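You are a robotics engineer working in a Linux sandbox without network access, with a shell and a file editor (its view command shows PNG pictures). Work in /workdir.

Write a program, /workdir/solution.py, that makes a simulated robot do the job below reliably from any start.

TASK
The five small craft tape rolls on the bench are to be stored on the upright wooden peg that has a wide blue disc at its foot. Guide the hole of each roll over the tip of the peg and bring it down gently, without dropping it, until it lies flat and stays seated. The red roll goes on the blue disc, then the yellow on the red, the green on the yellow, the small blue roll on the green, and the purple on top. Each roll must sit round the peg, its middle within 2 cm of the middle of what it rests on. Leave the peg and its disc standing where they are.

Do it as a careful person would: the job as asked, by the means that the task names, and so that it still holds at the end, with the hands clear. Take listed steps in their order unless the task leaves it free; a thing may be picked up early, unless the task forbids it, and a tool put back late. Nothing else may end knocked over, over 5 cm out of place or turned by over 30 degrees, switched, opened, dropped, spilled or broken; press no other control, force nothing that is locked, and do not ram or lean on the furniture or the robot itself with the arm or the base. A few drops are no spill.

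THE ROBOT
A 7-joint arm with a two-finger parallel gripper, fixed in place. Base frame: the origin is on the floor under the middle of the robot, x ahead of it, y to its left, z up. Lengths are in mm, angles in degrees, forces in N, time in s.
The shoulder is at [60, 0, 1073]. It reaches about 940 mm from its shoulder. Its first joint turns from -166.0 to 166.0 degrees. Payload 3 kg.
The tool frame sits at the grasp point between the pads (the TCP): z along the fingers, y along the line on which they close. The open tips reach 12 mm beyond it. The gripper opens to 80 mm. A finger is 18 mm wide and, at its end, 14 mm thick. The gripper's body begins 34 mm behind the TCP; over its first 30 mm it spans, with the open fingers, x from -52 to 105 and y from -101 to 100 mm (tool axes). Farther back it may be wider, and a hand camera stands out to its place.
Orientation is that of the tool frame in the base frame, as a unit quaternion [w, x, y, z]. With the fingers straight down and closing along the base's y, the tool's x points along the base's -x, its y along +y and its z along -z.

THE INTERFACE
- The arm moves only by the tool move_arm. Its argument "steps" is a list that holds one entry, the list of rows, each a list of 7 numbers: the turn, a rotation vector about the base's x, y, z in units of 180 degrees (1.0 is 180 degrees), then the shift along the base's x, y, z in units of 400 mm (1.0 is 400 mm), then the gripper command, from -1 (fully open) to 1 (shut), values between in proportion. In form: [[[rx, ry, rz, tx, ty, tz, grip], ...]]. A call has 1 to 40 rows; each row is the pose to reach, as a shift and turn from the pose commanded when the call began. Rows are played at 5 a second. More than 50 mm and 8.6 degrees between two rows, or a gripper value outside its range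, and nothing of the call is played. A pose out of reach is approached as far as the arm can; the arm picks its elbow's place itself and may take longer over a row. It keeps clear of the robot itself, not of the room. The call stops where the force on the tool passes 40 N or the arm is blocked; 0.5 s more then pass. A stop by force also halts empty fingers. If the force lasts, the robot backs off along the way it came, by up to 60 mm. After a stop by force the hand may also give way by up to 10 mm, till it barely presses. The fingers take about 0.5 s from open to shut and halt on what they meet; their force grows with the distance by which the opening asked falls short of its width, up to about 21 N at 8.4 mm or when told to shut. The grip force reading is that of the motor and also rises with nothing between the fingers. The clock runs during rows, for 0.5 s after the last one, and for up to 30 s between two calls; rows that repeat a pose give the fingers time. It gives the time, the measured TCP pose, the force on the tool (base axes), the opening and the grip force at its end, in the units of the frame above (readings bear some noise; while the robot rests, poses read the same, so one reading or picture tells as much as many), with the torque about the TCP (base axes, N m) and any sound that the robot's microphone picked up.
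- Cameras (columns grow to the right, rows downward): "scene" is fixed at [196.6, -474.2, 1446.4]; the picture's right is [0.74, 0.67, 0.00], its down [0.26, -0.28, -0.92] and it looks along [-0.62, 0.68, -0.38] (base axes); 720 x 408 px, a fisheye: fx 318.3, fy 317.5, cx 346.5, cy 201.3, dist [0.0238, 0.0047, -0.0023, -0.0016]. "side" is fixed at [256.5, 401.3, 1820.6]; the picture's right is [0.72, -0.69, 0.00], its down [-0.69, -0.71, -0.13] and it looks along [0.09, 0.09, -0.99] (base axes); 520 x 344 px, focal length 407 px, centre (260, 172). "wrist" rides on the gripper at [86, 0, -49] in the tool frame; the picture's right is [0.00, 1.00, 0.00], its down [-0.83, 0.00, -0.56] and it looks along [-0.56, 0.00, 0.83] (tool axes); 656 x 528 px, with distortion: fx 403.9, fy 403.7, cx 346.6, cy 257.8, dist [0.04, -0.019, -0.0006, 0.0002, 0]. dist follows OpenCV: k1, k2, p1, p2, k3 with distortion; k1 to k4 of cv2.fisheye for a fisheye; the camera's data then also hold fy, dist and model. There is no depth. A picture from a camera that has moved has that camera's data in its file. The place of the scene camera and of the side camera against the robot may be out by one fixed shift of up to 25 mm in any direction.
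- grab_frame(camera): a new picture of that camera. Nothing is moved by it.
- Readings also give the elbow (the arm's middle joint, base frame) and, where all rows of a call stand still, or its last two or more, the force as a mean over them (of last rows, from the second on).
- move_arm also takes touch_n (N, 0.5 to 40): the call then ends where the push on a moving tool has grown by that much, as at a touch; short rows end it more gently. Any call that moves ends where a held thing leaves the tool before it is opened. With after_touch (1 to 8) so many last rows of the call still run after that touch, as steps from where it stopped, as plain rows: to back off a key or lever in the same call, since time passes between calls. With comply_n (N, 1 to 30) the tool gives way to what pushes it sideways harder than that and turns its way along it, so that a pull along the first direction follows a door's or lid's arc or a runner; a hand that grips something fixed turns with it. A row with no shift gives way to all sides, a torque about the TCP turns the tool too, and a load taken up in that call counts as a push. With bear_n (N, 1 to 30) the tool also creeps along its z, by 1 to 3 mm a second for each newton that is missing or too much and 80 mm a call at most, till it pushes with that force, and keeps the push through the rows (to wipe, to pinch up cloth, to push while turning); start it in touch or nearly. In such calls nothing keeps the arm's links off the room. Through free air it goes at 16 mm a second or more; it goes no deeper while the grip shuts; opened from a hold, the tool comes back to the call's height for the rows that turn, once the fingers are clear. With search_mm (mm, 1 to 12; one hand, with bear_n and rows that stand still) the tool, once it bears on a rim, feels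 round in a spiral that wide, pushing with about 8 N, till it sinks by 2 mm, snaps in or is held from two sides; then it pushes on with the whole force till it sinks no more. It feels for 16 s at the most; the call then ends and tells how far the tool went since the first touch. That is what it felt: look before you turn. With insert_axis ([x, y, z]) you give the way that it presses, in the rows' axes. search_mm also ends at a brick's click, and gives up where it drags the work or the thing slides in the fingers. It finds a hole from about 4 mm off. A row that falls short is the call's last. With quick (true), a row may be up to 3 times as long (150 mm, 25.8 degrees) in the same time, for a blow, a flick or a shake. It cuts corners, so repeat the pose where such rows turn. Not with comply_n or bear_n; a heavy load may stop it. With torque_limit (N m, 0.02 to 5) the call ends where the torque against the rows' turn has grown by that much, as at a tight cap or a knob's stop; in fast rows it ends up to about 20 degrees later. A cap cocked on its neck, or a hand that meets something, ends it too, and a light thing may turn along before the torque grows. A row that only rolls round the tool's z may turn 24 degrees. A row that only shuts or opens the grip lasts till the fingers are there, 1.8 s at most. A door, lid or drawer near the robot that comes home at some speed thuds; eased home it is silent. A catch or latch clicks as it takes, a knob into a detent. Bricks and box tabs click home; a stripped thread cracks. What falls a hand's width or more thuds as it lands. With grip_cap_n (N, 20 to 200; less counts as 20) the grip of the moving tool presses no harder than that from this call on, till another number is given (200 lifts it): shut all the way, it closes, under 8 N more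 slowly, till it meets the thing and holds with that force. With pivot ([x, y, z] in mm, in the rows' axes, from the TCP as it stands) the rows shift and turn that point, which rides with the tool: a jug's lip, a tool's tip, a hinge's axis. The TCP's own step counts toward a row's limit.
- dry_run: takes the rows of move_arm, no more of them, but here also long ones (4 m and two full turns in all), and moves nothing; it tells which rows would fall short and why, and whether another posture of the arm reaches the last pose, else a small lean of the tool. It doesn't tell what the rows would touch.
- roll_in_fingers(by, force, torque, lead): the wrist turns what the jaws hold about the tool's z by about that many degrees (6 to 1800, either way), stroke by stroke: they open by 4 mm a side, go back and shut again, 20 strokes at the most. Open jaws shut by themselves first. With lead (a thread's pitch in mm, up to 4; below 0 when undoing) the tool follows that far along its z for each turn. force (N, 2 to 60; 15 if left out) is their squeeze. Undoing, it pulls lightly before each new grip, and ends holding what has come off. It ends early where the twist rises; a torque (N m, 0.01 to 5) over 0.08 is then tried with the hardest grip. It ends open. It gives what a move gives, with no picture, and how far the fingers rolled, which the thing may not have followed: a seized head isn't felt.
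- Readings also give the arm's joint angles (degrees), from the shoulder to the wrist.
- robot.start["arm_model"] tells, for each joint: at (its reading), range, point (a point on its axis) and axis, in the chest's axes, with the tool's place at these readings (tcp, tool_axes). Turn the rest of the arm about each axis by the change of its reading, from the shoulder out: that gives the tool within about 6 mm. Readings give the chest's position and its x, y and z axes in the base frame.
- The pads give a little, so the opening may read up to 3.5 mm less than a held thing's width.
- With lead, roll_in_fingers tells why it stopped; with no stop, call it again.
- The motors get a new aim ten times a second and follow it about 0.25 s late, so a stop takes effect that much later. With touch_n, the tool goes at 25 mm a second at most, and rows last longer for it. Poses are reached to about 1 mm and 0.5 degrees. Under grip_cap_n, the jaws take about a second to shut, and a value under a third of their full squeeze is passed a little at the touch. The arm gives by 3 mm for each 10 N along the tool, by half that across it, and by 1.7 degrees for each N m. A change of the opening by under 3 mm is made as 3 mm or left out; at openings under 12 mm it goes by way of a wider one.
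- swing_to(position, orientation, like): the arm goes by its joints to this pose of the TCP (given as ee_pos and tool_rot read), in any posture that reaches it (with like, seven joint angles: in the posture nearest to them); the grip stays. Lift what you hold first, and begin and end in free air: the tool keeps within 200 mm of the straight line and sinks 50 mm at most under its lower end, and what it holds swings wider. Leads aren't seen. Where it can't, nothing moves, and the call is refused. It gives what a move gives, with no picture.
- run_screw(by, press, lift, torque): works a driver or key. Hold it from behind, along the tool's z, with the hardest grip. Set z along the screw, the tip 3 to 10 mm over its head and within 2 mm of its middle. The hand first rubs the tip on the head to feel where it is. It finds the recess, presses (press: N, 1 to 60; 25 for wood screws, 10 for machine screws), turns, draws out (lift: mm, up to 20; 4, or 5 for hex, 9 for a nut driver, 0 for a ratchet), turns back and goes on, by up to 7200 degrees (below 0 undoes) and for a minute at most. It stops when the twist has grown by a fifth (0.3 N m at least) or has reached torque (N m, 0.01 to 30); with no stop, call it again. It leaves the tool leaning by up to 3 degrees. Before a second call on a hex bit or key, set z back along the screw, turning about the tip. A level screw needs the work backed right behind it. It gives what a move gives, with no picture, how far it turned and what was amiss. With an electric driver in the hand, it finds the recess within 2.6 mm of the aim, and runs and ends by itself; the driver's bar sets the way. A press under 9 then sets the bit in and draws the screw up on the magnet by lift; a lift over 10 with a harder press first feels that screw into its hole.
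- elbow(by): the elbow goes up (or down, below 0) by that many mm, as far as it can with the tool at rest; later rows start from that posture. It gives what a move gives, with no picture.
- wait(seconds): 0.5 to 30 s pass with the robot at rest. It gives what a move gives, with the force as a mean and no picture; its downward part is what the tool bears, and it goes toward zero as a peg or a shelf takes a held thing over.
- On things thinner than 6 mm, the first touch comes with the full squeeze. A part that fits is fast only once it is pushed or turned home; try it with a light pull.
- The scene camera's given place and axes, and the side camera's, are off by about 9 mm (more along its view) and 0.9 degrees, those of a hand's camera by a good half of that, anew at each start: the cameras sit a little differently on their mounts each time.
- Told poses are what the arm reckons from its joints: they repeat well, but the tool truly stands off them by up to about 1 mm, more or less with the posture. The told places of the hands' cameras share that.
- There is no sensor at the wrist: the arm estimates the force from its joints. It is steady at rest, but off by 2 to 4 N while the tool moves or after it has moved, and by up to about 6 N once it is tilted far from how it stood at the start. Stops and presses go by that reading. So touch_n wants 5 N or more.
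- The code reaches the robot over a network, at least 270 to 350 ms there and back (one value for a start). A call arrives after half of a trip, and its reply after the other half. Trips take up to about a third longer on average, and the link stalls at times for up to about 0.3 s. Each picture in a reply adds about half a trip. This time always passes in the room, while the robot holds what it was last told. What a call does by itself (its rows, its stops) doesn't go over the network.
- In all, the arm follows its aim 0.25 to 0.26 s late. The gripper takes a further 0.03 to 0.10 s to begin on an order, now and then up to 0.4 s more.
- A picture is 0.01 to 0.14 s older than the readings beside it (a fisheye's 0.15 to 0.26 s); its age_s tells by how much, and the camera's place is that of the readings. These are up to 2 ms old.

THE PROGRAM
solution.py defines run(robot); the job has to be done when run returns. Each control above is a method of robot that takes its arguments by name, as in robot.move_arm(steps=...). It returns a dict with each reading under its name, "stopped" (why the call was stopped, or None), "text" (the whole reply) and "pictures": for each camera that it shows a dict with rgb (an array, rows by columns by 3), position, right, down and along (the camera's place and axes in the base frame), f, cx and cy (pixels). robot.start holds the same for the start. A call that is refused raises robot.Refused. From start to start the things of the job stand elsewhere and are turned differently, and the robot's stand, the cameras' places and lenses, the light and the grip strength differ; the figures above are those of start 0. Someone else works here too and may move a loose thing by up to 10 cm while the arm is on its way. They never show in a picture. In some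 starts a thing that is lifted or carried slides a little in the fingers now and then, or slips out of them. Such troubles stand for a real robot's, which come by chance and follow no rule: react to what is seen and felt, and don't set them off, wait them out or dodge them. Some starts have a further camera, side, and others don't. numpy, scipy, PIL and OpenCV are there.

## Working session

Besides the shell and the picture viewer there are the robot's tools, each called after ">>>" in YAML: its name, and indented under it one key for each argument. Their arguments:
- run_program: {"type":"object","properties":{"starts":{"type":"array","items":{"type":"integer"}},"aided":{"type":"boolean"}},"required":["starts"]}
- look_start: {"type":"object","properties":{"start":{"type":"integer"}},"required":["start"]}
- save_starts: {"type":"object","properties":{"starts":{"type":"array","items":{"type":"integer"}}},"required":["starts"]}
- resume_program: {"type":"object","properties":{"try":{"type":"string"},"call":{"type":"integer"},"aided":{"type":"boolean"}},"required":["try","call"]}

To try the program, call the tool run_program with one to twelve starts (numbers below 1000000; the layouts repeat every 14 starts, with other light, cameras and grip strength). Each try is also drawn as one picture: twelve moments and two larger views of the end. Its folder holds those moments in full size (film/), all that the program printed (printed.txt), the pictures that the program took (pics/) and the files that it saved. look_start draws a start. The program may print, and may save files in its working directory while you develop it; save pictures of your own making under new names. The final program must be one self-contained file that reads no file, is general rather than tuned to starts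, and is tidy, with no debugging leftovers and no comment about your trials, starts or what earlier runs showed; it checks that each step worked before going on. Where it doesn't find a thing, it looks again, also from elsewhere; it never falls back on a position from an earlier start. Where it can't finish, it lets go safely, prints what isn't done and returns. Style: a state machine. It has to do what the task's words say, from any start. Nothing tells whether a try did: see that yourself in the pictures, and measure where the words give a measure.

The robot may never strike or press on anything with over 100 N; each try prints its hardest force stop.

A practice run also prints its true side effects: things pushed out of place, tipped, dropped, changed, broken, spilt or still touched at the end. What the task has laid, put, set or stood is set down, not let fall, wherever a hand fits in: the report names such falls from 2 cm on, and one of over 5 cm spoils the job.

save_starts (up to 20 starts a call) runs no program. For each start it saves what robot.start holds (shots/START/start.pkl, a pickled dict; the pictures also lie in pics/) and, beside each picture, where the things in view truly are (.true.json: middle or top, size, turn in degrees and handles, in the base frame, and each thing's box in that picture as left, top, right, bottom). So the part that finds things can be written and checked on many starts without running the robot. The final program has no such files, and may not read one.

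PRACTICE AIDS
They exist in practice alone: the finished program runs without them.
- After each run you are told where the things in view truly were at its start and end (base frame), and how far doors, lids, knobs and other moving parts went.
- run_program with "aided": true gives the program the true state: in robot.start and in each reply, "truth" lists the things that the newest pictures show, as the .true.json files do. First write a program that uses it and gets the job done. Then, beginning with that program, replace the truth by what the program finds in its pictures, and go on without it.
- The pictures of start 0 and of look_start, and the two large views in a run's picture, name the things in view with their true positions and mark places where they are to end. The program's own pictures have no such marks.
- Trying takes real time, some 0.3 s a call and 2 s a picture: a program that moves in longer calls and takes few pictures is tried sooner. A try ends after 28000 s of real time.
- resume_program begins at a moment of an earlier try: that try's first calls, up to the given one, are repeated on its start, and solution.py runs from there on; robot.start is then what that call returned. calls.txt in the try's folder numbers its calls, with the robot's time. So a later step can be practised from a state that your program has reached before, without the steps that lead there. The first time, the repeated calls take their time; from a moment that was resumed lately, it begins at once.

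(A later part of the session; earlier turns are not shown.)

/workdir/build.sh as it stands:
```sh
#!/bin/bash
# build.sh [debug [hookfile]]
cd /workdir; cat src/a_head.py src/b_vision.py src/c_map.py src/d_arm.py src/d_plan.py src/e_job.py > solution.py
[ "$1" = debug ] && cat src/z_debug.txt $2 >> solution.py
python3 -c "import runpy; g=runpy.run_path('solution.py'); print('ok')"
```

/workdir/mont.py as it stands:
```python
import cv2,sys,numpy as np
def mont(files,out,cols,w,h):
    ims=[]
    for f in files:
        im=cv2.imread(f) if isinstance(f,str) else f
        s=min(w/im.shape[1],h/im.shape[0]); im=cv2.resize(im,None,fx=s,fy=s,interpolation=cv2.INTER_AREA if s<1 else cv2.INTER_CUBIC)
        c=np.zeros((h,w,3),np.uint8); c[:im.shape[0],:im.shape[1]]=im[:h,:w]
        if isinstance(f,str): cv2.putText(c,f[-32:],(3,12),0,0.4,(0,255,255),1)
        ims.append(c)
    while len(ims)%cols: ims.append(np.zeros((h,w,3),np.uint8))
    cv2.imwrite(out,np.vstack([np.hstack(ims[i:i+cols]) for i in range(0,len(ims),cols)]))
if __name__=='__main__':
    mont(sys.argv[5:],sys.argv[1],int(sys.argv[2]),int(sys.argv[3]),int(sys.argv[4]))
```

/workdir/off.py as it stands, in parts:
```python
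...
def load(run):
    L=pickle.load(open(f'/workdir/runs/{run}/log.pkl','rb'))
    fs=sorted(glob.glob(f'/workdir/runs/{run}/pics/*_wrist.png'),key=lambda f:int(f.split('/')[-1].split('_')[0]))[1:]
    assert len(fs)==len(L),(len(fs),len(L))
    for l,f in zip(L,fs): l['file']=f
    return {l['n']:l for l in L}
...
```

View /workdir/runs/022_start105/film.png

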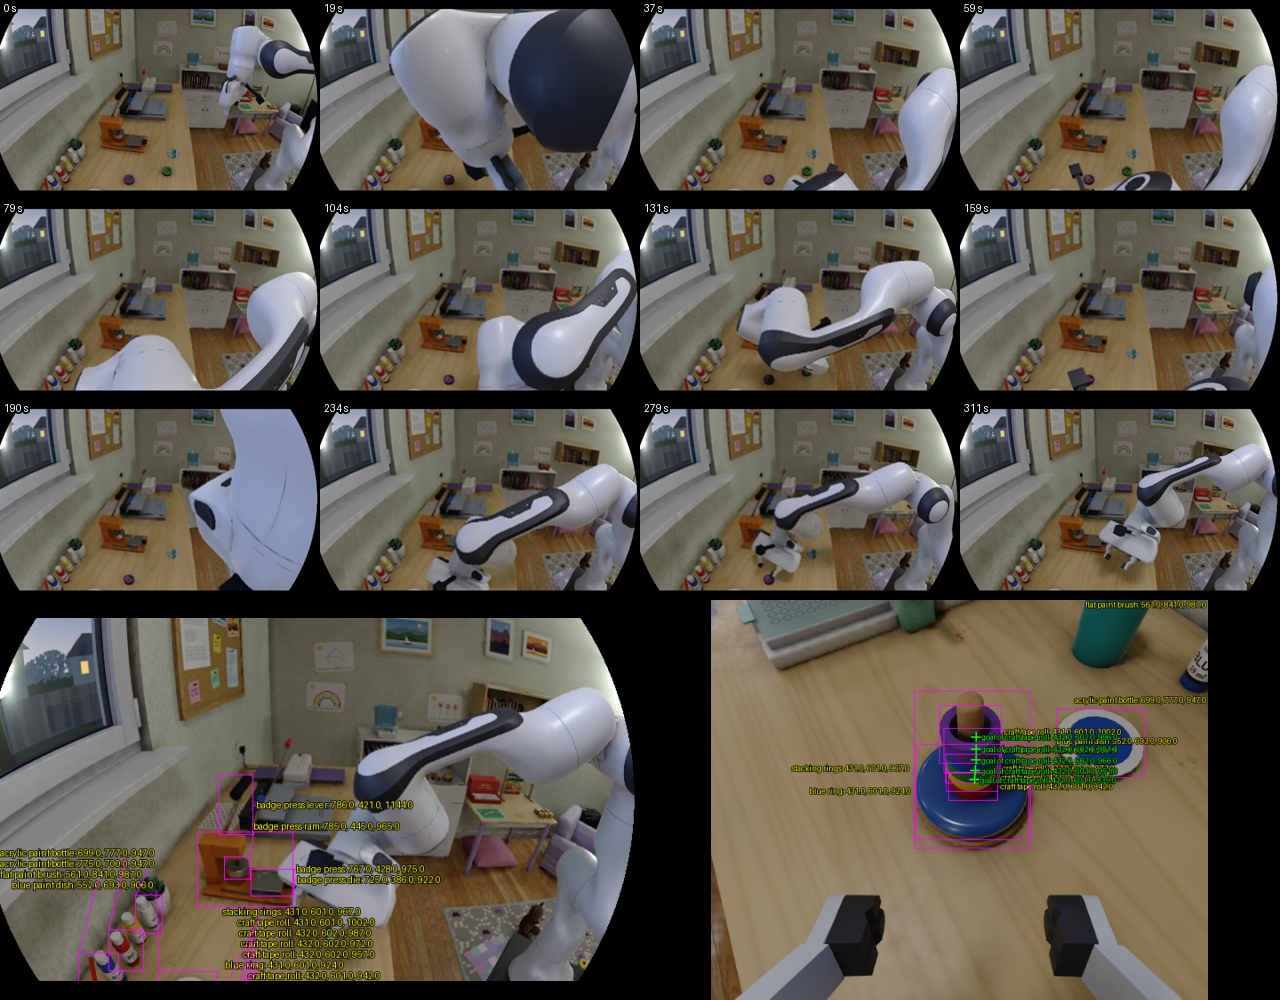

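>>> run_program:
  starts: [112,113,1400,1401,2802,4203,5604,7005,8406,9807,11208,12609]
  aided: false

```text
start 112: the program ran to its end; ended at 335 s after 135 calls; force stops 1, the hardest at 40 N; side effects: none; picture: runs/023_start112/film.png
truly, at the start (base frame, mm): craft tape roll middle [350.0, 562.0, 908.0], turned 145.0 degrees; blue ring middle [467.0, 636.0, 924.0], turned -135.0 degrees; craft tape roll middle [294.0, 703.0, 908.0], turned -53.0 degrees; craft tape roll middle [432.0, 376.0, 908.0], turned 150.0 degrees; craft tape roll middle [471.0, 767.0, 908.0], turned -139.0 degrees; craft tape roll middle [513.0, 519.0, 908.0], turned -107.0 degrees; stacking rings middle [467.0, 636.0, 967.0], turned -135.0 degrees; badge blank middle [587.0, 318.0, 902.0], turned -45.0 degrees
truly, at the end (base frame, mm): craft tape roll middle [466.0, 637.0, 942.0], turned 29.0 degrees; blue ring middle [467.0, 637.0, 924.0], turned -135.0 degrees; craft tape roll middle [467.0, 637.0, 957.0], turned 168.0 degrees; craft tape roll middle [467.0, 637.0, 972.0], turned -168.0 degrees; craft tape roll middle [466.0, 637.0, 987.0], turned -133.0 degrees; craft tape roll middle [466.0, 637.0, 1002.0], turned -73.0 degrees; stacking rings middle [467.0, 636.0, 967.0], turned -135.0 degrees; badge blank middle [587.0, 318.0, 902.0], turned -45.0 degrees; blue paint dish middle [587.0, 728.0, 906.0], turned -135.0 degrees; badge press die middle [761.0, 422.0, 922.0], slid to 0.0 (shut 0.0, open 80.0); badge press lever middle [821.0, 457.0, 1144.0], turned to -0.0 degrees (shut 0.0, open 60.0); badge press ram middle [820.0, 481.0, 965.0], slid to -0.0 (shut 0.0, open 25.0); badge press middle [802.0, 463.0, 975.0], turned -45.0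 degrees; flat paint brush middle [596.0, 876.0, 987.0], turned -133.0 degrees; acrylic paint bottle middle [811.0, 736.0, 947.0], turned -17.0 degrees; acrylic paint bottle middle [735.0, 813.0, 947.0], turned -36.0 degrees
truly, parts that move: badge press lever turns from 0 (shut) to 60 (open) degrees: -0 at the start, -0 to -0 on the way, -0 at the end; badge press die slides from 0 (shut) to 80 (open) mm: 0 at the start, 0 to 0 on the way, 0 at the end; badge press ram slides from 0 (shut) to 25 (open) mm: -0 at the start, -0 to -0 on the way, -0 at the end; embossing roller pattern flap turns from 0 (shut) to 110 (open) degrees: -0 at the start, -0 to -0 on the way, -0 at the end; embossing roller platform slides from 0 (shut) to 220 (open) mm: 0 at the start, 0 to 0 on the way, 0 at the end; embossing roller crank turns from 0 (shut) to 840 (open) degrees: 0 at the start, 0 to 0 on the way, 0 at the end; binding chest top drawer slides from 0 (shut) to 432 (open) mm: 0 at the start, 0 to 0 on the way, 0 at the end
Done: all five rolls are on the peg.

start 113: the program ran to its end; ended at 309 s after 134 calls; force stops 0; side effects: none; picture: runs/023_start113/film.png
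truly, at the start (base frame, mm): craft tape roll middle [485.0, 480.0, 908.0], turned 33.0 degrees; blue ring middle [549.0, 554.0, 924.0], turned -135.0 degrees; craft tape roll middle [363.0, 577.0, 908.0], turned 162.0 degrees; craft tape roll middle [430.0, 379.0, 907.0], turned 171.0 degrees; craft tape roll middle [551.0, 699.0, 908.0], turned 75.0 degrees; craft tape roll middle [648.0, 441.0, 907.0], turned -135.0 degrees; badge blank middle [587.0, 318.0, 902.0], turned -45.0 degrees
truly, at the end (base frame, mm): craft tape roll middle [548.0, 556.0, 942.0], turned 38.0 degrees; blue ring middle [549.0, 555.0, 924.0], turned -135.0 degrees; craft tape roll middle [548.0, 555.0, 957.0], turned 138.0 degrees; craft tape roll middle [549.0, 555.0, 972.0], turned -151.0 degrees; craft tape roll middle [549.0, 555.0, 987.0], turned 74.0 degrees; craft tape roll middle [548.0, 556.0, 1002.0], turned -119.0 degrees; badge blank middle [587.0, 318.0, 902.0], turned -45.0 degrees; stacking rings middle [549.0, 554.0, 967.0], turned -135.0 degrees; blue paint dish middle [669.0, 646.0, 906.0], turned -135.0 degrees; badge press die middle [843.0, 340.0, 922.0], slid to 0.0 (shut 0.0, open 80.0); badge press lever middle [903.0, 375.0, 1144.0], turned to -0.0 degrees (shut 0.0, open 60.0); badge press ram middle [902.0, 399.0, 965.0], slid to 0.0 (shut 0.0, open 25.0); badge press middle [885.0, 381.0, 975.0], turned -45.0 degrees; flat paint brush middle [678.0, 794.0, 987.0], turned -133.0 degrees; comb binder comb lever middle [959.0, 335.0, 1018.0], turned to 0.0 degrees (shut 0.0, open 50.0); binding chest top drawer middle [817.0, 294.0, 779.0], slid to 0.0 (shut 0.0, open 432.0)
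truly, parts that move: badge press lever turns from 0 (shut) to 60 (open) degrees: -0 at the start, -0 to -0 on the way, -0 at the end; badge press die slides from 0 (shut) to 80 (open) mm: 0 at the start, 0 to 0 on the way, 0 at the end; embossing roller pattern flap turns from 0 (shut) to 110 (open) degrees: -0 at the start, -0 to -0 on the way, -0 at the end; badge press ram slides from 0 (shut) to 25 (open) mm: 0 at the start, 0 to 0 on the way, 0 at the end; binding chest top drawer slides from 0 (shut) to 432 (open) mm: 0 at the start, 0 to 0 on the way, 0 at the end; comb binder comb lever turns from 0 (shut) to 50 (open) degrees: 0 at the start, 0 to 0 on the way, 0 at the end; embossing roller platform slides from 0 (shut) to 220 (open) mm: 0 at the start, 0 to 0 on the way, 0 at the end; embossing roller crank turns from 0 (shut) to 840 (open) degrees: 0 at the start, 0 to 0 on the way, 0 at the end
Done: all five rolls are on the peg.

start 1400: the program ran to its end; ended at 339 s after 133 calls; force stops 0; side effects: none; picture: runs/023_start1400/film.png
truly, at the start (base frame, mm): craft tape roll middle [350.0, 562.0, 908.0], turned 145.0 degrees; blue ring middle [467.0, 636.0, 924.0], turned -135.0 degrees; craft tape roll middle [294.0, 703.0, 908.0], turned -53.0 degrees; craft tape roll middle [432.0, 376.0, 908.0], turned 150.0 degrees; craft tape roll middle [471.0, 767.0, 908.0], turned -139.0 degrees; craft tape roll middle [513.0, 519.0, 908.0], turned -107.0 degrees; stacking rings middle [467.0, 636.0, 967.0], turned -135.0 degrees; embossing roller pattern flap middle [189.0, 868.0, 938.0], turned to -0.0 degrees (shut 0.0, open 110.0); embossing roller platform middle [191.0, 870.0, 929.0], slid to 0.0 (shut 0.0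, open 220.0)
truly, at the end (base frame, mm): craft tape roll middle [467.0, 637.0, 942.0], turned 29.0 degrees; blue ring middle [467.0, 637.0, 924.0], turned -135.0 degrees; craft tape roll middle [467.0, 636.0, 957.0], turned 168.0 degrees; craft tape roll middle [467.0, 637.0, 972.0], turned -158.0 degrees; craft tape roll middle [467.0, 636.0, 987.0], turned -136.0 degrees; craft tape roll middle [466.0, 636.0, 1002.0], turned -73.0 degrees; stacking rings middle [467.0, 636.0, 967.0], turned -135.0 degrees; badge blank middle [587.0, 318.0, 902.0], turned -45.0 degrees; blue paint dish middle [587.0, 728.0, 906.0], turned -135.0 degrees; badge press die middle [761.0, 422.0, 922.0], slid to 0.0 (shut 0.0, open 80.0); badge press lever middle [821.0, 457.0, 1144.0], turned to -0.0 degrees (shut 0.0, open 60.0); badge press ram middle [820.0, 481.0, 965.0], slid to -0.0 (shut 0.0, open 25.0); badge press middle [802.0, 463.0, 975.0], turned -45.0 degrees; flat paint brush middle [596.0, 876.0, 987.0], turned -133.0 degrees; acrylic paint bottle middle [811.0, 736.0, 947.0], turned -17.0 degrees; acrylic paint bottle middle [735.0, 813.0, 947.0], turned -36.0 degrees
truly, parts that move: embossing roller pattern flap turns from 0 (shut) to 110 (open) degrees: -0 at the start, -0 to -0 on the way, -0 at the end; embossing roller platform slides from 0 (shut) to 220 (open) mm: 0 at the start, 0 to 0 on the way, 0 at the end; badge press lever turns from 0 (shut) to 60 (open) degrees: -0 at the start, -0 to -0 on the way, -0 at the end; badge press die slides from 0 (shut) to 80 (open) mm: 0 at the start, 0 to 0 on the way, 0 at the end; badge press ram slides from 0 (shut) to 25 (open) mm: -0 at the start, -0 to -0 on the way, -0 at the end; embossing roller crank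 turns from 0 (shut) to 840 (open) degrees: 0 at the start, 0 to 0 on the way, 0 at the end
Done: all five rolls are on the peg.

start 1401: the program ran to its end; ended at 283 s after 121 calls; force stops 0; side effects: none; picture: runs/023_start1401/film.png
truly, at the start (base frame, mm): craft tape roll middle [485.0, 479.0, 908.0], turned 33.0 degrees; blue ring middle [549.0, 554.0, 924.0], turned -135.0 degrees; craft tape roll middle [363.0, 577.0, 908.0], turned 162.0 degrees; craft tape roll middle [430.0, 379.0, 907.0], turned 171.0 degrees; craft tape roll middle [551.0, 699.0, 908.0], turned 75.0 degrees; craft tape roll middle [648.0, 441.0, 907.0], turned -135.0 degrees; badge blank middle [587.0, 318.0, 902.0], turned -45.0 degrees; stacking rings middle [549.0, 554.0, 967.0], turned -135.0 degrees
truly, at the end (base frame, mm): craft tape roll middle [548.0, 556.0, 942.0], turned 33.0 degrees; blue ring middle [549.0, 554.0, 924.0], turned -135.0 degrees; craft tape roll middle [548.0, 555.0, 957.0], turned 138.0 degrees; craft tape roll middle [549.0, 554.0, 972.0], turned -136.0 degrees; craft tape roll middle [550.0, 554.0, 987.0], turned 74.0 degrees; craft tape roll middle [549.0, 554.0, 1002.0], turned -119.0 degrees; badge blank middle [587.0, 318.0, 902.0], turned -45.0 degrees; stacking rings middle [549.0, 554.0, 967.0], turned -135.0 degrees; blue paint dish middle [669.0, 646.0, 906.0], turned -135.0 degrees; badge press die middle [843.0, 339.0, 922.0], slid to 0.0 (shut 0.0, open 80.0); badge press lever middle [904.0, 375.0, 1144.0], turned to -0.0 degrees (shut 0.0, open 60.0); badge press ram middle [902.0, 399.0, 965.0], slid to 0.0 (shut 0.0, open 25.0); badge press middle [885.0, 381.0, 975.0], turned -45.0 degrees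; flat paint brush middle [678.0, 794.0, 987.0], turned -133.0 degrees; comb binder comb lever middle [959.0, 334.0, 1018.0], turned to 0.0 degrees (shut 0.0, open 50.0); acrylic paint bottle middle [817.0, 730.0, 947.0], turned -36.0 degrees
truly, parts that move: badge press lever turns from 0 (shut) to 60 (open) degrees: -0 at the start, -0 to -0 on the way, -0 at the end; embossing roller pattern flap turns from 0 (shut) to 110 (open) degrees: -0 at the start, -0 to -0 on the way, -0 at the end; badge press die slides from 0 (shut) to 80 (open) mm: 0 at the start, 0 to 0 on the way, 0 at the end; badge press ram slides from 0 (shut) to 25 (open) mm: 0 at the start, 0 to 0 on the way, 0 at the end; comb binder comb lever turns from 0 (shut) to 50 (open) degrees: 0 at the start, 0 to 0 on the way, 0 at the end; embossing roller platform slides from 0 (shut) to 220 (open) mm: 0 at the start, 0 to 0 on the way, 0 at the end; embossing roller crank turns from 0 (shut) to 840 (open) degrees: 0 at the start, 0 to 0 on the way, 0 at the end
Done: all five rolls are on the peg.

start 2802: the program ran to its end; ended at 283 s after 121 calls; force stops 0; side effects: none; picture: runs/023_start2802/film.png
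truly, at the start (base frame, mm): craft tape roll middle [310.0, 527.0, 908.0], turned 38.0 degrees; blue ring middle [431.0, 672.0, 924.0], turned -135.0 degrees; craft tape roll middle [359.0, 610.0, 908.0], turned 47.0 degrees; craft tape roll middle [479.0, 546.0, 907.0], turned -44.0 degrees; craft tape roll middle [267.0, 796.0, 908.0], turned -80.0 degrees; craft tape roll middle [584.0, 602.0, 908.0], turned -179.0 degrees; stacking rings middle [431.0, 672.0, 967.0], turned -135.0 degrees; badge blank middle [552.0, 354.0, 902.0], turned -45.0 degrees
truly, at the end (base frame, mm): craft tape roll middle [432.0, 672.0, 942.0], turned -105.0 degrees; blue ring middle [431.0, 672.0, 924.0], turned -135.0 degrees; craft tape roll middle [432.0, 672.0, 957.0], turned 50.0 degrees; craft tape roll middle [432.0, 672.0, 972.0], turned -70.0 degrees; craft tape roll middle [431.0, 672.0, 987.0], turned -80.0 degrees; craft tape roll middle [433.0, 671.0, 1002.0], turned 168.0 degrees; stacking rings middle [431.0, 672.0, 967.0], turned -135.0 degrees; embossing roller pattern flap middle [154.0, 903.0, 938.0], turned to -0.0 degrees (shut 0.0, open 110.0); blue paint dish middle [552.0, 764.0, 906.0], turned -135.0 degrees; embossing roller platform middle [156.0, 905.0, 929.0], slid to 0.0 (shut 0.0, open 220.0); embossing roller crank middle [247.0, 969.0, 959.0], turned to 0.0 degrees (shut 0.0, open 840.0); embossing roller middle [233.0, 983.0, 945.0], turned -45.0 degrees; flat paint brush middle [561.0, 912.0, 987.0], turned -133.0 degrees; brush pot middle [544.0, 926.0, 948.0], turned -135.0 degrees; badge blank middle [552.0, 354.0, 902.0], turned -45.0 degrees
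truly, parts that move: badge press lever turns from 0 (shut) to 60 (open) degrees: -0 at the start, -0 to -0 on the way, -0 at the end; badge press die slides from 0 (shut) to 80 (open) mm: 0 at the start, 0 to 0 on the way, 0 at the end; badge press ram slides from 0 (shut) to 25 (open) mm: -0 at the start, -0 to -0 on the way, -0 at the end; embossing roller pattern flap turns from 0 (shut) to 110 (open) degrees: -0 at the start, -0 to -0 on the way, -0 at the end; embossing roller platform slides from 0 (shut) to 220 (open) mm: 0 at the start, 0 to 0 on the way, 0 at the end; embossing roller crank turns from 0 (shut) to 840 (open) degrees: 0 at the start, 0 to 0 on the way, 0 at the end
Done: all five rolls are on the peg.

start 4203: the program ran to its end; ended at 279 s after 123 calls; force stops 0; side effects: none; picture: runs/023_start4203/film.png
truly, at the start (base frame, mm): craft tape roll middle [225.0, 468.0, 908.0], turned 37.0 degrees; blue ring middle [396.0, 566.0, 924.0], turned -135.0 degrees; craft tape roll middle [255.0, 538.0, 908.0], turned -113.0 degrees; craft tape roll middle [334.0, 485.0, 907.0], turned -172.0 degrees; craft tape roll middle [285.0, 619.0, 908.0], turned 78.0 degrees; craft tape roll middle [504.0, 411.0, 907.0], turned 95.0 degrees; badge blank middle [516.0, 247.0, 902.0], turned -45.0 degrees; badge press die middle [690.0, 351.0, 922.0], slid to 0.0 (shut 0.0, open 80.0)
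truly, at the end (base frame, mm): craft tape roll middle [396.0, 566.0, 942.0], turned -45.0 degrees; blue ring middle [396.0, 566.0, 924.0], turned -135.0 degrees; craft tape roll middle [397.0, 565.0, 957.0], turned -124.0 degrees; craft tape roll middle [396.0, 566.0, 972.0], turned 147.0 degrees; craft tape roll middle [397.0, 566.0, 987.0], turned 53.0 degrees; craft tape roll middle [395.0, 566.0, 1002.0], turned 96.0 degrees; stacking rings middle [396.0, 566.0, 967.0], turned -135.0 degrees; embossing roller pattern flap middle [118.0, 797.0, 938.0], turned to -0.0 degrees (shut 0.0, open 110.0); blue paint dish middle [516.0, 658.0, 906.0], turned -135.0 degrees; embossing roller platform middle [120.0, 799.0, 929.0], slid to 0.0 (shut 0.0, open 220.0); embossing roller crank middle [212.0, 863.0, 959.0], turned to 0.0 degrees (shut 0.0, open 840.0); embossing roller middle [198.0, 877.0, 945.0], turned -45.0 degrees; flat paint brush middle [525.0, 806.0, 987.0], turned -133.0 degrees; brush pot middle [509.0, 820.0, 948.0], turned -135.0 degrees; badge blank middle [516.0, 247.0, 902.0], turned -45.0 degrees
truly, parts that move: badge press die slides from 0 (shut) to 80 (open) mm: 0 at the start, 0 to 0 on the way, 0 at the end; badge press lever turns from 0 (shut) to 60 (open) degrees: -0 at the start, -0 to -0 on the way, -0 at the end; comb binder comb lever turns from 0 (shut) to 50 (open) degrees: 0 at the start, 0 to 0 on the way, 0 at the end; badge press ram slides from 0 (shut) to 25 (open) mm: -0 at the start, -0 to -0 on the way, -0 at the end; embossing roller pattern flap turns from 0 (shut) to 110 (open) degrees: -0 at the start, -0 to -0 on the way, -0 at the end; embossing roller platform slides from 0 (shut) to 220 (open) mm: 0 at the start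, 0 to 0 on the way, 0 at the end; embossing roller crank turns from 0 (shut) to 840 (open) degrees: 0 at the start, 0 to 0 on the way, 0 at the end
Done: all five rolls are on the peg.

start 5604: the program ran to its end; ended at 250 s after 109 calls; force stops 0; side effects: none; picture: runs/023_start5604/film.png
truly, at the start (base frame, mm): craft tape roll middle [366.0, 397.0, 908.0], turned 106.0 degrees; blue ring middle [467.0, 566.0, 924.0], turned -135.0 degrees; craft tape roll middle [278.0, 593.0, 908.0], turned 56.0 degrees; craft tape roll middle [551.0, 369.0, 908.0], turned -28.0 degrees; craft tape roll middle [397.0, 646.0, 908.0], turned 72.0 degrees; craft tape roll middle [624.0, 430.0, 908.0], turned -118.0 degrees; embossing roller pattern flap middle [189.0, 797.0, 938.0], turned to -0.0 degrees (shut 0.0, open 110.0); stacking rings middle [467.0, 566.0, 967.0], turned -135.0 degrees; embossing roller platform middle [191.0, 799.0, 929.0], slid to 0.0 (shut 0.0, open 220.0)
truly, at the end (base frame, mm): craft tape roll middle [467.0, 566.0, 942.0], turned 167.0 degrees; blue ring middle [467.0, 566.0, 924.0], turned -135.0 degrees; craft tape roll middle [466.0, 566.0, 957.0], turned 55.0 degrees; craft tape roll middle [468.0, 566.0, 972.0], turned 0.0 degrees; craft tape roll middle [467.0, 565.0, 987.0], turned 44.0 degrees; craft tape roll middle [467.0, 566.0, 1002.0], turned -116.0 degrees; stacking rings middle [467.0, 566.0, 967.0], turned -135.0 degrees; embossing roller pattern flap middle [189.0, 797.0, 938.0], turned to -0.0 degrees (shut 0.0, open 110.0); embossing roller platform middle [191.0, 799.0, 929.0], slid to 0.0 (shut 0.0, open 220.0); blue paint dish middle [587.0, 658.0, 906.0], turned -135.0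 degrees; embossing roller crank middle [282.0, 863.0, 959.0], turned to 0.0 degrees (shut 0.0, open 840.0); embossing roller middle [269.0, 877.0, 945.0], turned -45.0 degrees; flat paint brush middle [596.0, 806.0, 987.0], turned -133.0 degrees; brush pot middle [580.0, 820.0, 948.0], turned -135.0 degrees; badge blank middle [587.0, 248.0, 902.0], turned -45.0 degrees
truly, parts that move: embossing roller pattern flap turns from 0 (shut) to 110 (open) degrees: -0 at the start, -0 to -0 on the way, -0 at the end; embossing roller platform slides from 0 (shut) to 220 (open) mm: 0 at the start, 0 to 0 on the way, 0 at the end; badge press lever turns from 0 (shut) to 60 (open) degrees: -0 at the start, -0 to -0 on the way, -0 at the end; badge press die slides from 0 (shut) to 80 (open) mm: 0 at the start, 0 to 0 on the way, 0 at the end; badge press ram slides from 0 (shut) to 25 (open) mm: -0 at the start, -0 to -0 on the way, -0 at the end; embossing roller crank turns from 0 (shut) to 840 (open) degrees: 0 at the start, 0 to 0 on the way, 0 at the end; comb binder comb lever turns from 0 (shut) to 50 (open) degrees: 0 at the start, 0 to 0 on the way, 0 at the end
Done: all five rolls are on the peg.

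start 7005: the program ran to its end; ended at 292 s after 121 calls; force stops 0; side effects: none; picture: runs/023_start7005/film.png
truly, at the start (base frame, mm): craft tape roll middle [438.0, 523.0, 908.0], turned -119.0 degrees; blue ring middle [511.0, 592.0, 924.0], turned -135.0 degrees; craft tape roll middle [260.0, 616.0, 908.0], turned 176.0 degrees; craft tape roll middle [470.0, 450.0, 907.0], turned 82.0 degrees; craft tape roll middle [476.0, 698.0, 908.0], turned -152.0 degrees; craft tape roll middle [606.0, 549.0, 908.0], turned -53.0 degrees; stacking rings middle [511.0, 592.0, 967.0], turned -135.0 degrees; badge blank middle [552.0, 354.0, 902.0], turned -45.0 degrees
truly, at the end (base frame, mm): craft tape roll middle [512.0, 591.0, 942.0], turned -111.0 degrees; blue ring middle [511.0, 592.0, 924.0], turned -135.0 degrees; craft tape roll middle [511.0, 592.0, 957.0], turned 27.0 degrees; craft tape roll middle [512.0, 591.0, 972.0], turned 87.0 degrees; craft tape roll middle [511.0, 592.0, 987.0], turned -153.0 degrees; craft tape roll middle [511.0, 592.0, 1002.0], turned -55.0 degrees; badge blank middle [552.0, 354.0, 902.0], turned -45.0 degrees; stacking rings middle [511.0, 592.0, 967.0], turned -135.0 degrees; blue paint dish middle [631.0, 684.0, 906.0], turned -135.0 degrees; badge press die middle [805.0, 377.0, 922.0], slid to 0.0 (shut 0.0, open 80.0); badge press lever middle [866.0, 412.0, 1144.0], turned to -0.0 degrees (shut 0.0, open 60.0); badge press ram middle [865.0, 436.0, 965.0], slid to 0.0 (shut 0.0, open 25.0); badge press middle [847.0, 419.0, 975.0], turned -45.0 degrees; comb binder comb lever middle [924.0, 370.0, 1018.0], turned to 0.0 degrees (shut 0.0, open 50.0); flat paint brush middle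 [641.0, 832.0, 987.0], turned -133.0 degrees; acrylic paint bottle middle [779.0, 768.0, 947.0], turned -36.0 degrees
truly, parts that move: badge press lever turns from 0 (shut) to 60 (open) degrees: -0 at the start, -0 to -0 on the way, -0 at the end; embossing roller pattern flap turns from 0 (shut) to 110 (open) degrees: -0 at the start, -0 to -0 on the way, -0 at the end; embossing roller platform slides from 0 (shut) to 220 (open) mm: 0 at the start, 0 to 0 on the way, 0 at the end; badge press die slides from 0 (shut) to 80 (open) mm: 0 at the start, 0 to 0 on the way, 0 at the end; badge press ram slides from 0 (shut) to 25 (open) mm: 0 at the start, 0 to 0 on the way, 0 at the end; embossing roller crank turns from 0 (shut) to 840 (open) degrees: 0 at the start, 0 to 0 on the way, 0 at the end; comb binder comb lever turns from 0 (shut) to 50 (open) degrees: 0 at the start, 0 to 0 on the way, 0 at the end; binding chest second drawer slides from 0 (shut) to 432 (open) mm: 0 at the start, 0 to 0 on the way, 0 at the end
Done: all five rolls are on the peg.

start 8406: the program ran to its end; ended at 272 s after 122 calls; force stops 0; side effects: none; picture: runs/023_start8406/film.png
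truly, at the start (base frame, mm): craft tape roll middle [405.0, 460.0, 907.0], turned 82.0 degrees; blue ring middle [549.0, 554.0, 924.0], turned -135.0 degrees; craft tape roll middle [400.0, 575.0, 908.0], turned 43.0 degrees; craft tape roll middle [515.0, 421.0, 908.0], turned 40.0 degrees; craft tape roll middle [354.0, 698.0, 908.0], turned 44.0 degrees; craft tape roll middle [648.0, 441.0, 907.0], turned -135.0 degrees; badge blank middle [587.0, 318.0, 902.0], turned -45.0 degrees
truly, at the end (base frame, mm): craft tape roll middle [549.0, 554.0, 942.0], turned 52.0 degrees; blue ring middle [549.0, 554.0, 924.0], turned -135.0 degrees; craft tape roll middle [549.0, 555.0, 957.0], turned 22.0 degrees; craft tape roll middle [550.0, 554.0, 972.0], turned 51.0 degrees; craft tape roll middle [549.0, 554.0, 987.0], turned 40.0 degrees; craft tape roll middle [550.0, 554.0, 1002.0], turned -123.0 degrees; badge blank middle [587.0, 318.0, 902.0], turned -45.0 degrees; stacking rings middle [549.0, 554.0, 967.0], turned -135.0 degrees; blue paint dish middle [670.0, 646.0, 906.0], turned -135.0 degrees; badge press die middle [844.0, 339.0, 922.0], slid to 0.0 (shut 0.0, open 80.0); badge press lever middle [904.0, 374.0, 1144.0], turned to -0.0 degrees (shut 0.0, open 60.0); badge press ram middle [903.0, 398.0, 965.0], slid to 0.0 (shut 0.0, open 25.0); badge press middle [885.0, 380.0, 975.0], turned -45.0 degrees; flat paint brush middle [679.0, 794.0, 987.0], turned -133.0 degrees; comb binder comb lever middle [959.0, 334.0, 1018.0], turned to 0.0 degrees (shut 0.0, open 50.0); acrylic paint bottle middle [817.0, 730.0, 947.0], turned -36.0 degrees
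truly, parts that move: badge press lever turns from 0 (shut) to 60 (open) degrees: -0 at the start, -0 to -0 on the way, -0 at the end; embossing roller crank turns from 0 (shut) to 840 (open) degrees: 0 at the start, 0 to 0 on the way, 0 at the end; badge press die slides from 0 (shut) to 80 (open) mm: 0 at the start, 0 to 0 on the way, 0 at the end; badge press ram slides from 0 (shut) to 25 (open) mm: 0 at the start, 0 to 0 on the way, 0 at the end; comb binder comb lever turns from 0 (shut) to 50 (open) degrees: 0 at the start, 0 to 0 on the way, 0 at the end; embossing roller pattern flap turns from 0 (shut) to 110 (open) degrees: -0 at the start, -0 to -0 on the way, -0 at the end; embossing roller platform slides from 0 (shut) to 220 (open) mm: 0 at the start, 0 to 0 on the way, 0 at the end
Done: all five rolls are on the peg.

start 9807: the program ran to its end; ended at 306 s after 131 calls; force stops 0; side effects: none; picture: runs/023_start9807/film.png
truly, at the start (base frame, mm): craft tape roll middle [358.0, 423.0, 907.0], turned 76.0 degrees; blue ring middle [431.0, 601.0, 924.0], turned -135.0 degrees; craft tape roll middle [226.0, 586.0, 908.0], turned 67.0 degrees; craft tape roll middle [491.0, 378.0, 907.0], turned 14.0 degrees; craft tape roll middle [289.0, 733.0, 908.0], turned -143.0 degrees; craft tape roll middle [556.0, 530.0, 907.0], turned 88.0 degrees; stacking rings middle [431.0, 601.0, 967.0], turned -135.0 degrees; badge blank middle [552.0, 283.0, 902.0], turned -45.0 degrees; blue paint dish middle [552.0, 693.0, 906.0], turned -135.0 degrees
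truly, at the end (base frame, mm): craft tape roll middle [432.0, 601.0, 942.0], turned 140.0 degrees; blue ring middle [431.0, 601.0, 924.0], turned -135.0 degrees; craft tape roll middle [431.0, 601.0, 957.0], turned 36.0 degrees; craft tape roll middle [432.0, 601.0, 972.0], turned 56.0 degrees; craft tape roll middle [431.0, 601.0, 987.0], turned -142.0 degrees; craft tape roll middle [431.0, 602.0, 1002.0], turned 90.0 degrees; stacking rings middle [431.0, 601.0, 967.0], turned -135.0 degrees; badge blank middle [552.0, 283.0, 902.0], turned -45.0 degrees; blue paint dish middle [552.0, 693.0, 906.0], turned -135.0 degrees; badge press die middle [725.0, 386.0, 922.0], slid to 0.0 (shut 0.0, open 80.0); badge press lever middle [786.0, 421.0, 1144.0], turned to -0.0 degrees (shut 0.0, open 60.0); badge press ram middle [785.0, 445.0, 965.0], slid to -0.0 (shut 0.0, open 25.0); badge press middle [767.0, 428.0, 975.0], turned -45.0 degrees; flat paint brush middle [561.0, 841.0, 987.0], turned -133.0 degrees; acrylic paint bottle middle [775.0, 700.0, 947.0], turned -17.0 degrees; acrylic paint bottle middle [699.0, 777.0, 947.0], turned -36.0 degrees
truly, parts that move: badge press lever turns from 0 (shut) to 60 (open) degrees: -0 at the start, -0 to -0 on the way, -0 at the end; badge press die slides from 0 (shut) to 80 (open) mm: 0 at the start, 0 to 0 on the way, 0 at the end; badge press ram slides from 0 (shut) to 25 (open) mm: -0 at the start, -0 to -0 on the way, -0 at the end; embossing roller pattern flap turns from 0 (shut) to 110 (open) degrees: -0 at the start, -0 to -0 on the way, -0 at the end; embossing roller platform slides from 0 (shut) to 220 (open) mm: 0 at the start, 0 to 0 on the way, 0 at the end; embossing roller crank turns from 0 (shut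) to 840 (open) degrees: 0 at the start, 0 to 0 on the way, 0 at the end; comb binder comb lever turns from 0 (shut) to 50 (open) degrees: 0 at the start, 0 to 0 on the way, 0 at the end
Done: all five rolls are on the peg.

start 11208: the program ran to its end; ended at 269 s after 120 calls; force stops 0; side effects: none; picture: runs/023_start11208/film.png
truly, at the start (base frame, mm): craft tape roll middle [339.0, 581.0, 908.0], turned 168.0 degrees; blue ring middle [431.0, 672.0, 924.0], turned -135.0 degrees; craft tape roll middle [211.0, 650.0, 908.0], turned 172.0 degrees; craft tape roll middle [386.0, 529.0, 907.0], turned -60.0 degrees; craft tape roll middle [310.0, 687.0, 908.0], turned -130.0 degrees; craft tape roll middle [587.0, 622.0, 908.0], turned -163.0 degrees; stacking rings middle [431.0, 672.0, 967.0], turned -135.0 degrees
truly, at the end (base frame, mm): craft tape roll middle [432.0, 671.0, 942.0], turned 169.0 degrees; blue ring middle [431.0, 672.0, 924.0], turned -135.0 degrees; craft tape roll middle [433.0, 671.0, 957.0], turned 6.0 degrees; craft tape roll middle [432.0, 672.0, 972.0], turned -17.0 degrees; craft tape roll middle [432.0, 672.0, 987.0], turned -159.0 degrees; craft tape roll middle [431.0, 671.0, 1002.0], turned -136.0 degrees; stacking rings middle [431.0, 672.0, 967.0], turned -135.0 degrees; badge blank middle [552.0, 354.0, 902.0], turned -45.0 degrees; blue paint dish middle [552.0, 764.0, 906.0], turned -135.0 degrees; badge press die middle [725.0, 457.0, 922.0], slid to 0.0 (shut 0.0, open 80.0); badge press ram middle [785.0, 516.0, 965.0], slid to -0.0 (shut 0.0, open 25.0); badge press middle [767.0, 499.0, 975.0], turned -45.0 degrees; flat paint brush middle [561.0, 912.0, 987.0], turned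 -133.0 degrees; acrylic paint bottle middle [775.0, 771.0, 947.0], turned -17.0 degrees; acrylic paint bottle middle [699.0, 848.0, 947.0], turned -36.0 degrees; acrylic paint bottle middle [742.0, 813.0, 947.0], turned -27.0 degrees
truly, parts that move: badge press die slides from 0 (shut) to 80 (open) mm: 0 at the start, 0 to 0 on the way, 0 at the end; badge press ram slides from 0 (shut) to 25 (open) mm: -0 at the start, -0 to -0 on the way, -0 at the end; embossing roller pattern flap turns from 0 (shut) to 110 (open) degrees: -0 at the start, -0 to -0 on the way, -0 at the end; embossing roller platform slides from 0 (shut) to 220 (open) mm: 0 at the start, 0 to 0 on the way, 0 at the end; embossing roller crank turns from 0 (shut) to 840 (open) degrees: 0 at the start, 0 to 0 on the way, 0 at the end; badge press lever turns from 0 (shut) to 60 (open) degrees: -0 at the start, -0 to -0 on the way, -0 at the end; comb binder comb lever turns from 0 (shut) to 50 (open) degrees: 0 at the start, 0 to 0 on the way, 0 at the end
Done: all five rolls are on the peg.

start 12609: the program ran to its end; ended at 267 s after 114 calls; force stops 0; side effects: none; picture: runs/023_start12609/film.png
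truly, at the start (base frame, mm): craft tape roll middle [481.0, 467.0, 908.0], turned -27.0 degrees; blue ring middle [502.0, 601.0, 924.0], turned -135.0 degrees; craft tape roll middle [351.0, 556.0, 908.0], turned -3.0 degrees; craft tape roll middle [511.0, 335.0, 907.0], turned 81.0 degrees; craft tape roll middle [387.0, 660.0, 908.0], turned -58.0 degrees; craft tape roll middle [583.0, 416.0, 907.0], turned -98.0 degrees; badge blank middle [622.0, 283.0, 902.0], turned -45.0 degrees
truly, at the end (base frame, mm): craft tape roll middle [502.0, 602.0, 942.0], turned -22.0 degrees; blue ring middle [502.0, 601.0, 924.0], turned -135.0 degrees; craft tape roll middle [502.0, 601.0, 957.0], turned -62.0 degrees; craft tape roll middle [502.0, 601.0, 972.0], turned 158.0 degrees; craft tape roll middle [503.0, 601.0, 987.0], turned -113.0 degrees; craft tape roll middle [502.0, 601.0, 1002.0], turned -73.0 degrees; stacking rings middle [502.0, 601.0, 967.0], turned -135.0 degrees; embossing roller pattern flap middle [224.0, 832.0, 938.0], turned to -0.0 degrees (shut 0.0, open 110.0); embossing roller platform middle [226.0, 834.0, 929.0], slid to 0.0 (shut 0.0, open 220.0); blue paint dish middle [622.0, 693.0, 906.0], turned -135.0 degrees; embossing roller crank middle [318.0, 899.0, 959.0], turned to 0.0 degrees (shut 0.0, open 840.0); embossing roller middle [304.0, 912.0, 945.0], turned -45.0 degrees; flat paint brush middle [631.0, 841.0, 987.0], turned -133.0 degrees; brush pot middle [615.0, 856.0, 948.0], turned -135.0 degrees; badge blank middle [622.0, 283.0, 902.0], turned -45.0 degrees
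truly, parts that move: badge press lever turns from 0 (shut) to 60 (open) degrees: -0 at the start, -0 to -0 on the way, -0 at the end; badge press die slides from 0 (shut) to 80 (open) mm: 0 at the start, 0 to 0 on the way, 0 at the end; badge press ram slides from 0 (shut) to 25 (open) mm: -0 at the start, -0 to -0 on the way, -0 at the end; embossing roller pattern flap turns from 0 (shut) to 110 (open) degrees: -0 at the start, -0 to -0 on the way, -0 at the end; embossing roller platform slides from 0 (shut) to 220 (open) mm: 0 at the start, 0 to 0 on the way, 0 at the end; embossing roller crank turns from 0 (shut) to 840 (open) degrees: 0 at the start, 0 to 0 on the way, 0 at the end; binding chest top drawer slides from 0 (shut) to 432 (open) mm: 0 at the start, 0 to 0 on the way, 0 at the end; binding chest second drawer slides from 0 (shut) to 432 (open) mm: 0 at the start, 0 to 0 on the way, 0 at the end
Done: all five rolls are on the peg.
```

```bash
cd /workdir && cat > ends.py <<'E'
import glob,sys,cv2
from mont import mont
ims=[]
for r in sys.argv[1:]:
  for d in sorted(glob.glob(f'runs/{r}_*')):
    fs=sorted(glob.glob(d+'/pics/*_wrist.png'),key=lambda f:int(f.split('/')[-1].split('_')[0]))
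    im=cv2.imread(fs[-1])[70:370,190:490].copy();cv2.putText(im,d.split('start')[1],(5,22),0,0.7,(0,255,255),2);ims.append(im)
mont(ims,'v/a.png',6,240,240)
E
python3 ends.py 022
```

```text
(no output)
```

View /workdir/v/a.png

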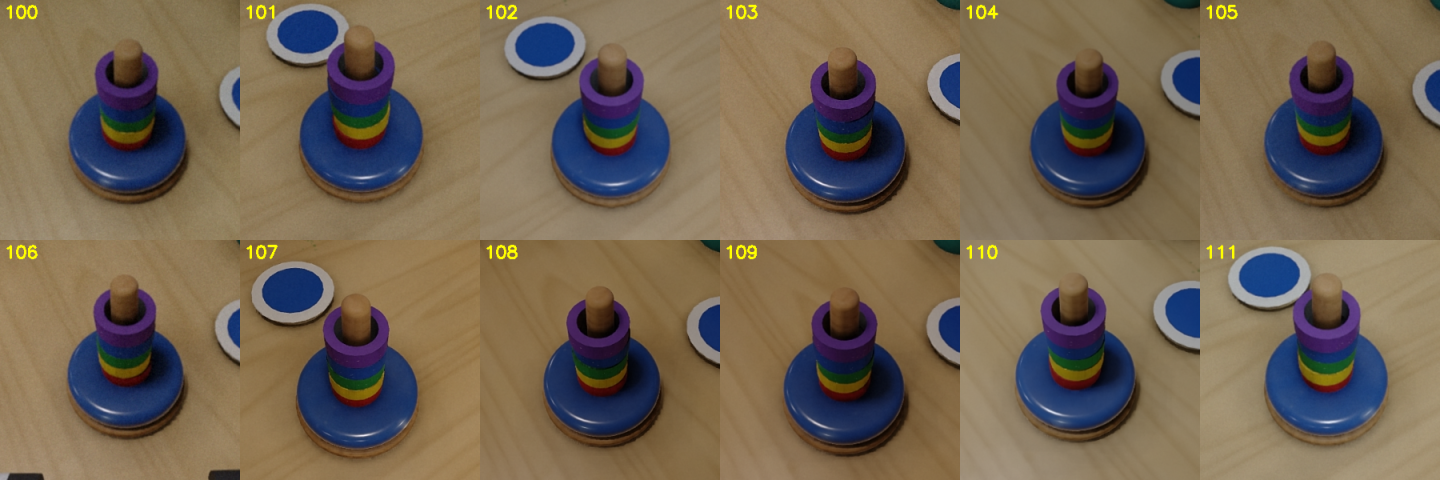

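```bash
cd /workdir && ls runs/023_start112 runs/023_start112/film; cut -c1-190 runs/023_start112/calls.txt | head -150
```

```text
runs/023_start112:
calls.txt
film
film.png
pics
printed.txt
solution.py

runs/023_start112/film:
00_0s.png
01_16s.png
02_37s.png
03_58s.png
04_78s.png
05_105s.png
06_138s.png
07_167s.png
08_199s.png
09_243s.png
10_292s.png
11_335s.png
1 2.9 s move_arm
2 3.3 s grab_frame
3 5.6 s move_arm
4 6.0 s grab_frame
5 10.6 s move_arm
6 11.0 s grab_frame
7 15.9 s move_arm
8 16.2 s grab_frame
9 20.8 s move_arm
10 21.1 s grab_frame
11 27.5 s move_arm
12 31.1 s move_arm
13 31.6 s grab_frame
14 37.4 s move_arm
15 40.0 s move_arm
16 40.4 s grab_frame
17 42.6 s move_arm
18 45.8 s move_arm
19 47.5 s move_arm
20 49.4 s move_arm
21 52.7 s move_arm
22 58.0 s move_arm
23 62.0 s move_arm
24 62.3 s grab_frame
25 65.6 s move_arm
26 65.9 s grab_frame
27 71.4 s move_arm
28 73.5 s move_arm
29 75.2 s move_arm
30 78.1 s move_arm
31 80.3 s move_arm
32 80.7 s grab_frame
33 86.4 s move_arm
34 90.5 s move_arm
35 90.9 s grab_frame
36 96.6 s move_arm
37 99.2 s move_arm
38 99.5 s grab_frame
39 101.6 s move_arm
40 104.9 s move_arm
41 106.6 s move_arm
42 108.5 s move_arm
43 111.7 s move_arm
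44 117.0 s move_arm
45 120.4 s move_arm
46 120.8 s grab_frame
47 124.0 s move_arm
48 124.4 s grab_frame
49 129.9 s move_arm
50 131.5 s move_arm
51 133.2 s move_arm
52 135.8 s move_arm
53 138.1 s move_arm
54 138.4 s grab_frame
55 142.2 s move_arm
56 142.7 s grab_frame
57 148.6 s move_arm
58 151.1 s move_arm
59 151.4 s grab_frame
60 153.9 s move_arm
61 157.2 s move_arm
62 158.9 s move_arm
63 160.8 s move_arm
64 164.0 s move_arm
65 167.1 s move_arm
66 167.5 s grab_frame
67 170.7 s move_arm
68 171.1 s grab_frame
69 176.4 s move_arm
70 178.1 s move_arm
71 180.5 s move_arm
72 182.9 s move_arm
73 183.3 s grab_frame
74 186.6 s move_arm
75 187.0 s grab_frame
76 189.7 s move_arm
77 190.2 s grab_frame
78 193.1 s move_arm
79 193.4 s grab_frame
80 198.7 s move_arm
81 199.1 s grab_frame
82 203.7 s move_arm
83 204.1 s grab_frame
84 212.6 s move_arm
85 218.1 s move_arm
86 219.6 s swing_to
87 221.2 s swing_to
88 221.6 s grab_frame
89 227.8 s move_arm
90 230.0 s move_arm
91 230.3 s grab_frame
92 232.7 s move_arm
93 235.3 s move_arm
94 238.8 s move_arm
95 243.3 s move_arm
96 245.0 s swing_to
97 246.6 s swing_to
98 247.0 s grab_frame
99 252.9 s move_arm
100 255.4 s move_arm
101 255.8 s grab_frame
102 258.3 s move_arm
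103 261.6 s move_arm
104 263.2 s move_arm
105 265.1 s move_arm
106 268.3 s move_arm
107 270.5 s move_arm
108 270.9 s grab_frame
109 274.5 s move_arm
110 274.8 s grab_frame
111 280.0 s move_arm
112 281.7 s move_arm
113 284.0 s move_arm
114 286.3 s move_arm
115 286.6 s grab_frame
116 292.3 s move_arm
117 297.6 s move_arm
118 298.0 s grab_frame
119 303.5 s move_arm
120 306.0 s move_arm
121 306.3 s grab_frame
122 308.4 s move_arm
123 311.5 s move_arm
124 313.2 s move_arm
125 315.0 s move_arm
126 318.3 s move_arm
127 320.6 s move_arm
128 320.9 s grab_frame
129 324.3 s move_arm
130 324.7 s grab_frame
131 328.7 s move_arm
132 330.4 s move_arm
133 332.4 s move_arm
134 334.6 s move_arm
135 335.0 s grab_frame
```

```bash
cd /workdir && ls runs/023_start112/pics | grep png | tr '\n' ' '; python3 - <<'E'
import glob,cv2,json
from mont import mont
d='runs/023_start112'
ns=[int(l.split()[0]) for l in open(d+'/calls.txt') if 'grab' in l]
fs=sorted(glob.glob(d+'/pics/*_wrist.png'),key=lambda f:int(f.split('/')[-1].split('_')[0]))[1:]
ims=[]
for n,f in zip(ns,fs):
    j=json.load(open(f[:-3]+'json'));print(n,j['position'],j['along'])
    if n>=66 and n<=115:
        im=cv2.imread(f);cv2.putText(im,str(n),(5,30),0,1,(0,255,255),2);ims.append(im)
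mont(ims,'v/a.png',5,328,264)
E
./build.sh debug
```

```text
000_scene.png 000_side.png 000_wrist.png 002_wrist.png 005_wrist.png 008_wrist.png 011_wrist.png 013_wrist.png 018_wrist.png 022_wrist.png 033_wrist.png 036_wrist.png 044_wrist.png 048_wrist.png 052_wrist.png 063_wrist.png 065_wrist.png 073_wrist.png 075_wrist.png 079_wrist.png 088_wrist.png 090_wrist.png 096_wrist.png 099_wrist.png 101_wrist.png 103_wrist.png 106_wrist.png 108_wrist.png 114_wrist.png 118_wrist.png 126_wrist.png 129_wrist.png 137_wrist.png 140_wrist.png 145_wrist.png 149_wrist.png 152_wrist.png 160_wrist.png 162_wrist.png 168_wrist.png 2 [303.7, 403.9, 1333.4] [0.2242, 0.3753, -0.8994]
4 [301.2, 401.3, 1354.1] [0.1955, 0.3236, -0.9257]
6 [435.7, 485.5, 1331.8] [-0.0565, 0.0369, -0.9978]
8 [323.9, 428.9, 1271.5] [0.0561, 0.1535, -0.9865]
10 [296.3, 605.7, 1325.2] [0.1274, -0.049, -0.9906]
13 [345.7, 576.9, 1175.5] [-0.0637, 0.2624, -0.9628]
16 [346.8, 576.4, 1047.9] [-0.0633, 0.2604, -0.9634]
24 [410.4, 649.2, 1235.1] [0.2645, -0.058, -0.9626]
26 [481.0, 634.5, 1156.6] [0.2641, -0.0579, -0.9628]
32 [326.0, 606.9, 1176.5] [0.4527, 0.0995, -0.8861]
35 [286.9, 712.9, 1175.1] [-0.1625, 0.2182, -0.9623]
38 [284.8, 713.8, 1049.2] [-0.1616, 0.2169, -0.9627]
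46 [407.9, 651.5, 1236.0] [0.2712, -0.0617, -0.9606]
48 [481.5, 634.5, 1156.2] [0.2708, -0.0617, -0.9607]
54 [325.9, 606.6, 1176.8] [0.4506, 0.1012, -0.887]
56 [441.0, 366.4, 1175.5] [0.1543, -0.216, -0.9642]
59 [441.5, 364.3, 1048.3] [0.1542, -0.2165, -0.964]
66 [408.9, 651.1, 1235.7] [0.2647, -0.0633, -0.9622]
68 [479.2, 635.4, 1156.3] [0.2643, -0.0634, -0.9624]
73 [325.2, 606.0, 1177.2] [0.4552, 0.1063, -0.884]
75 [454.2, 688.0, 1364.9] [0.1883, 0.1424, -0.9718]
77 [303.5, 754.8, 1364.8] [0.1578, 0.177, -0.9715]
79 [292.8, 665.6, 1353.8] [-0.075, -0.0049, -0.9972]
81 [278.8, 405.2, 1343.1] [0.122, 0.2128, -0.9695]
83 [487.8, 411.2, 1364.1] [-0.1552, 0.1113, -0.9816]
88 [443.5, 834.4, 1158.3] [-0.0538, -0.1556, -0.9864]
91 [441.1, 834.4, 1037.9] [-0.0484, -0.1453, -0.9882]
98 [444.8, 737.8, 1175.3] [0.2677, 0.0123, -0.9634]
101 [446.9, 740.6, 1049.2] [0.2697, 0.0218, -0.9627]
108 [408.5, 635.5, 1235.6] [0.2745, 0.0133, -0.9615]
110 [485.5, 637.7, 1155.4] [0.2302, 0.011, -0.9731]
115 [324.5, 607.7, 1177.3] [0.4507, 0.0939, -0.8877]
118 [514.3, 534.8, 1175.3] [0.0489, 0.2646, -0.9631]
121 [514.7, 533.9, 1048.5] [0.054, 0.2584, -0.9646]
128 [489.1, 581.6, 1235.3] [-0.1071, 0.251, -0.962]
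130 [460.9, 650.1, 1156.7] [-0.1065, 0.2503, -0.9623]
135 [496.2, 495.3, 1177.4] [-0.0984, 0.4542, -0.8855]
ok
```

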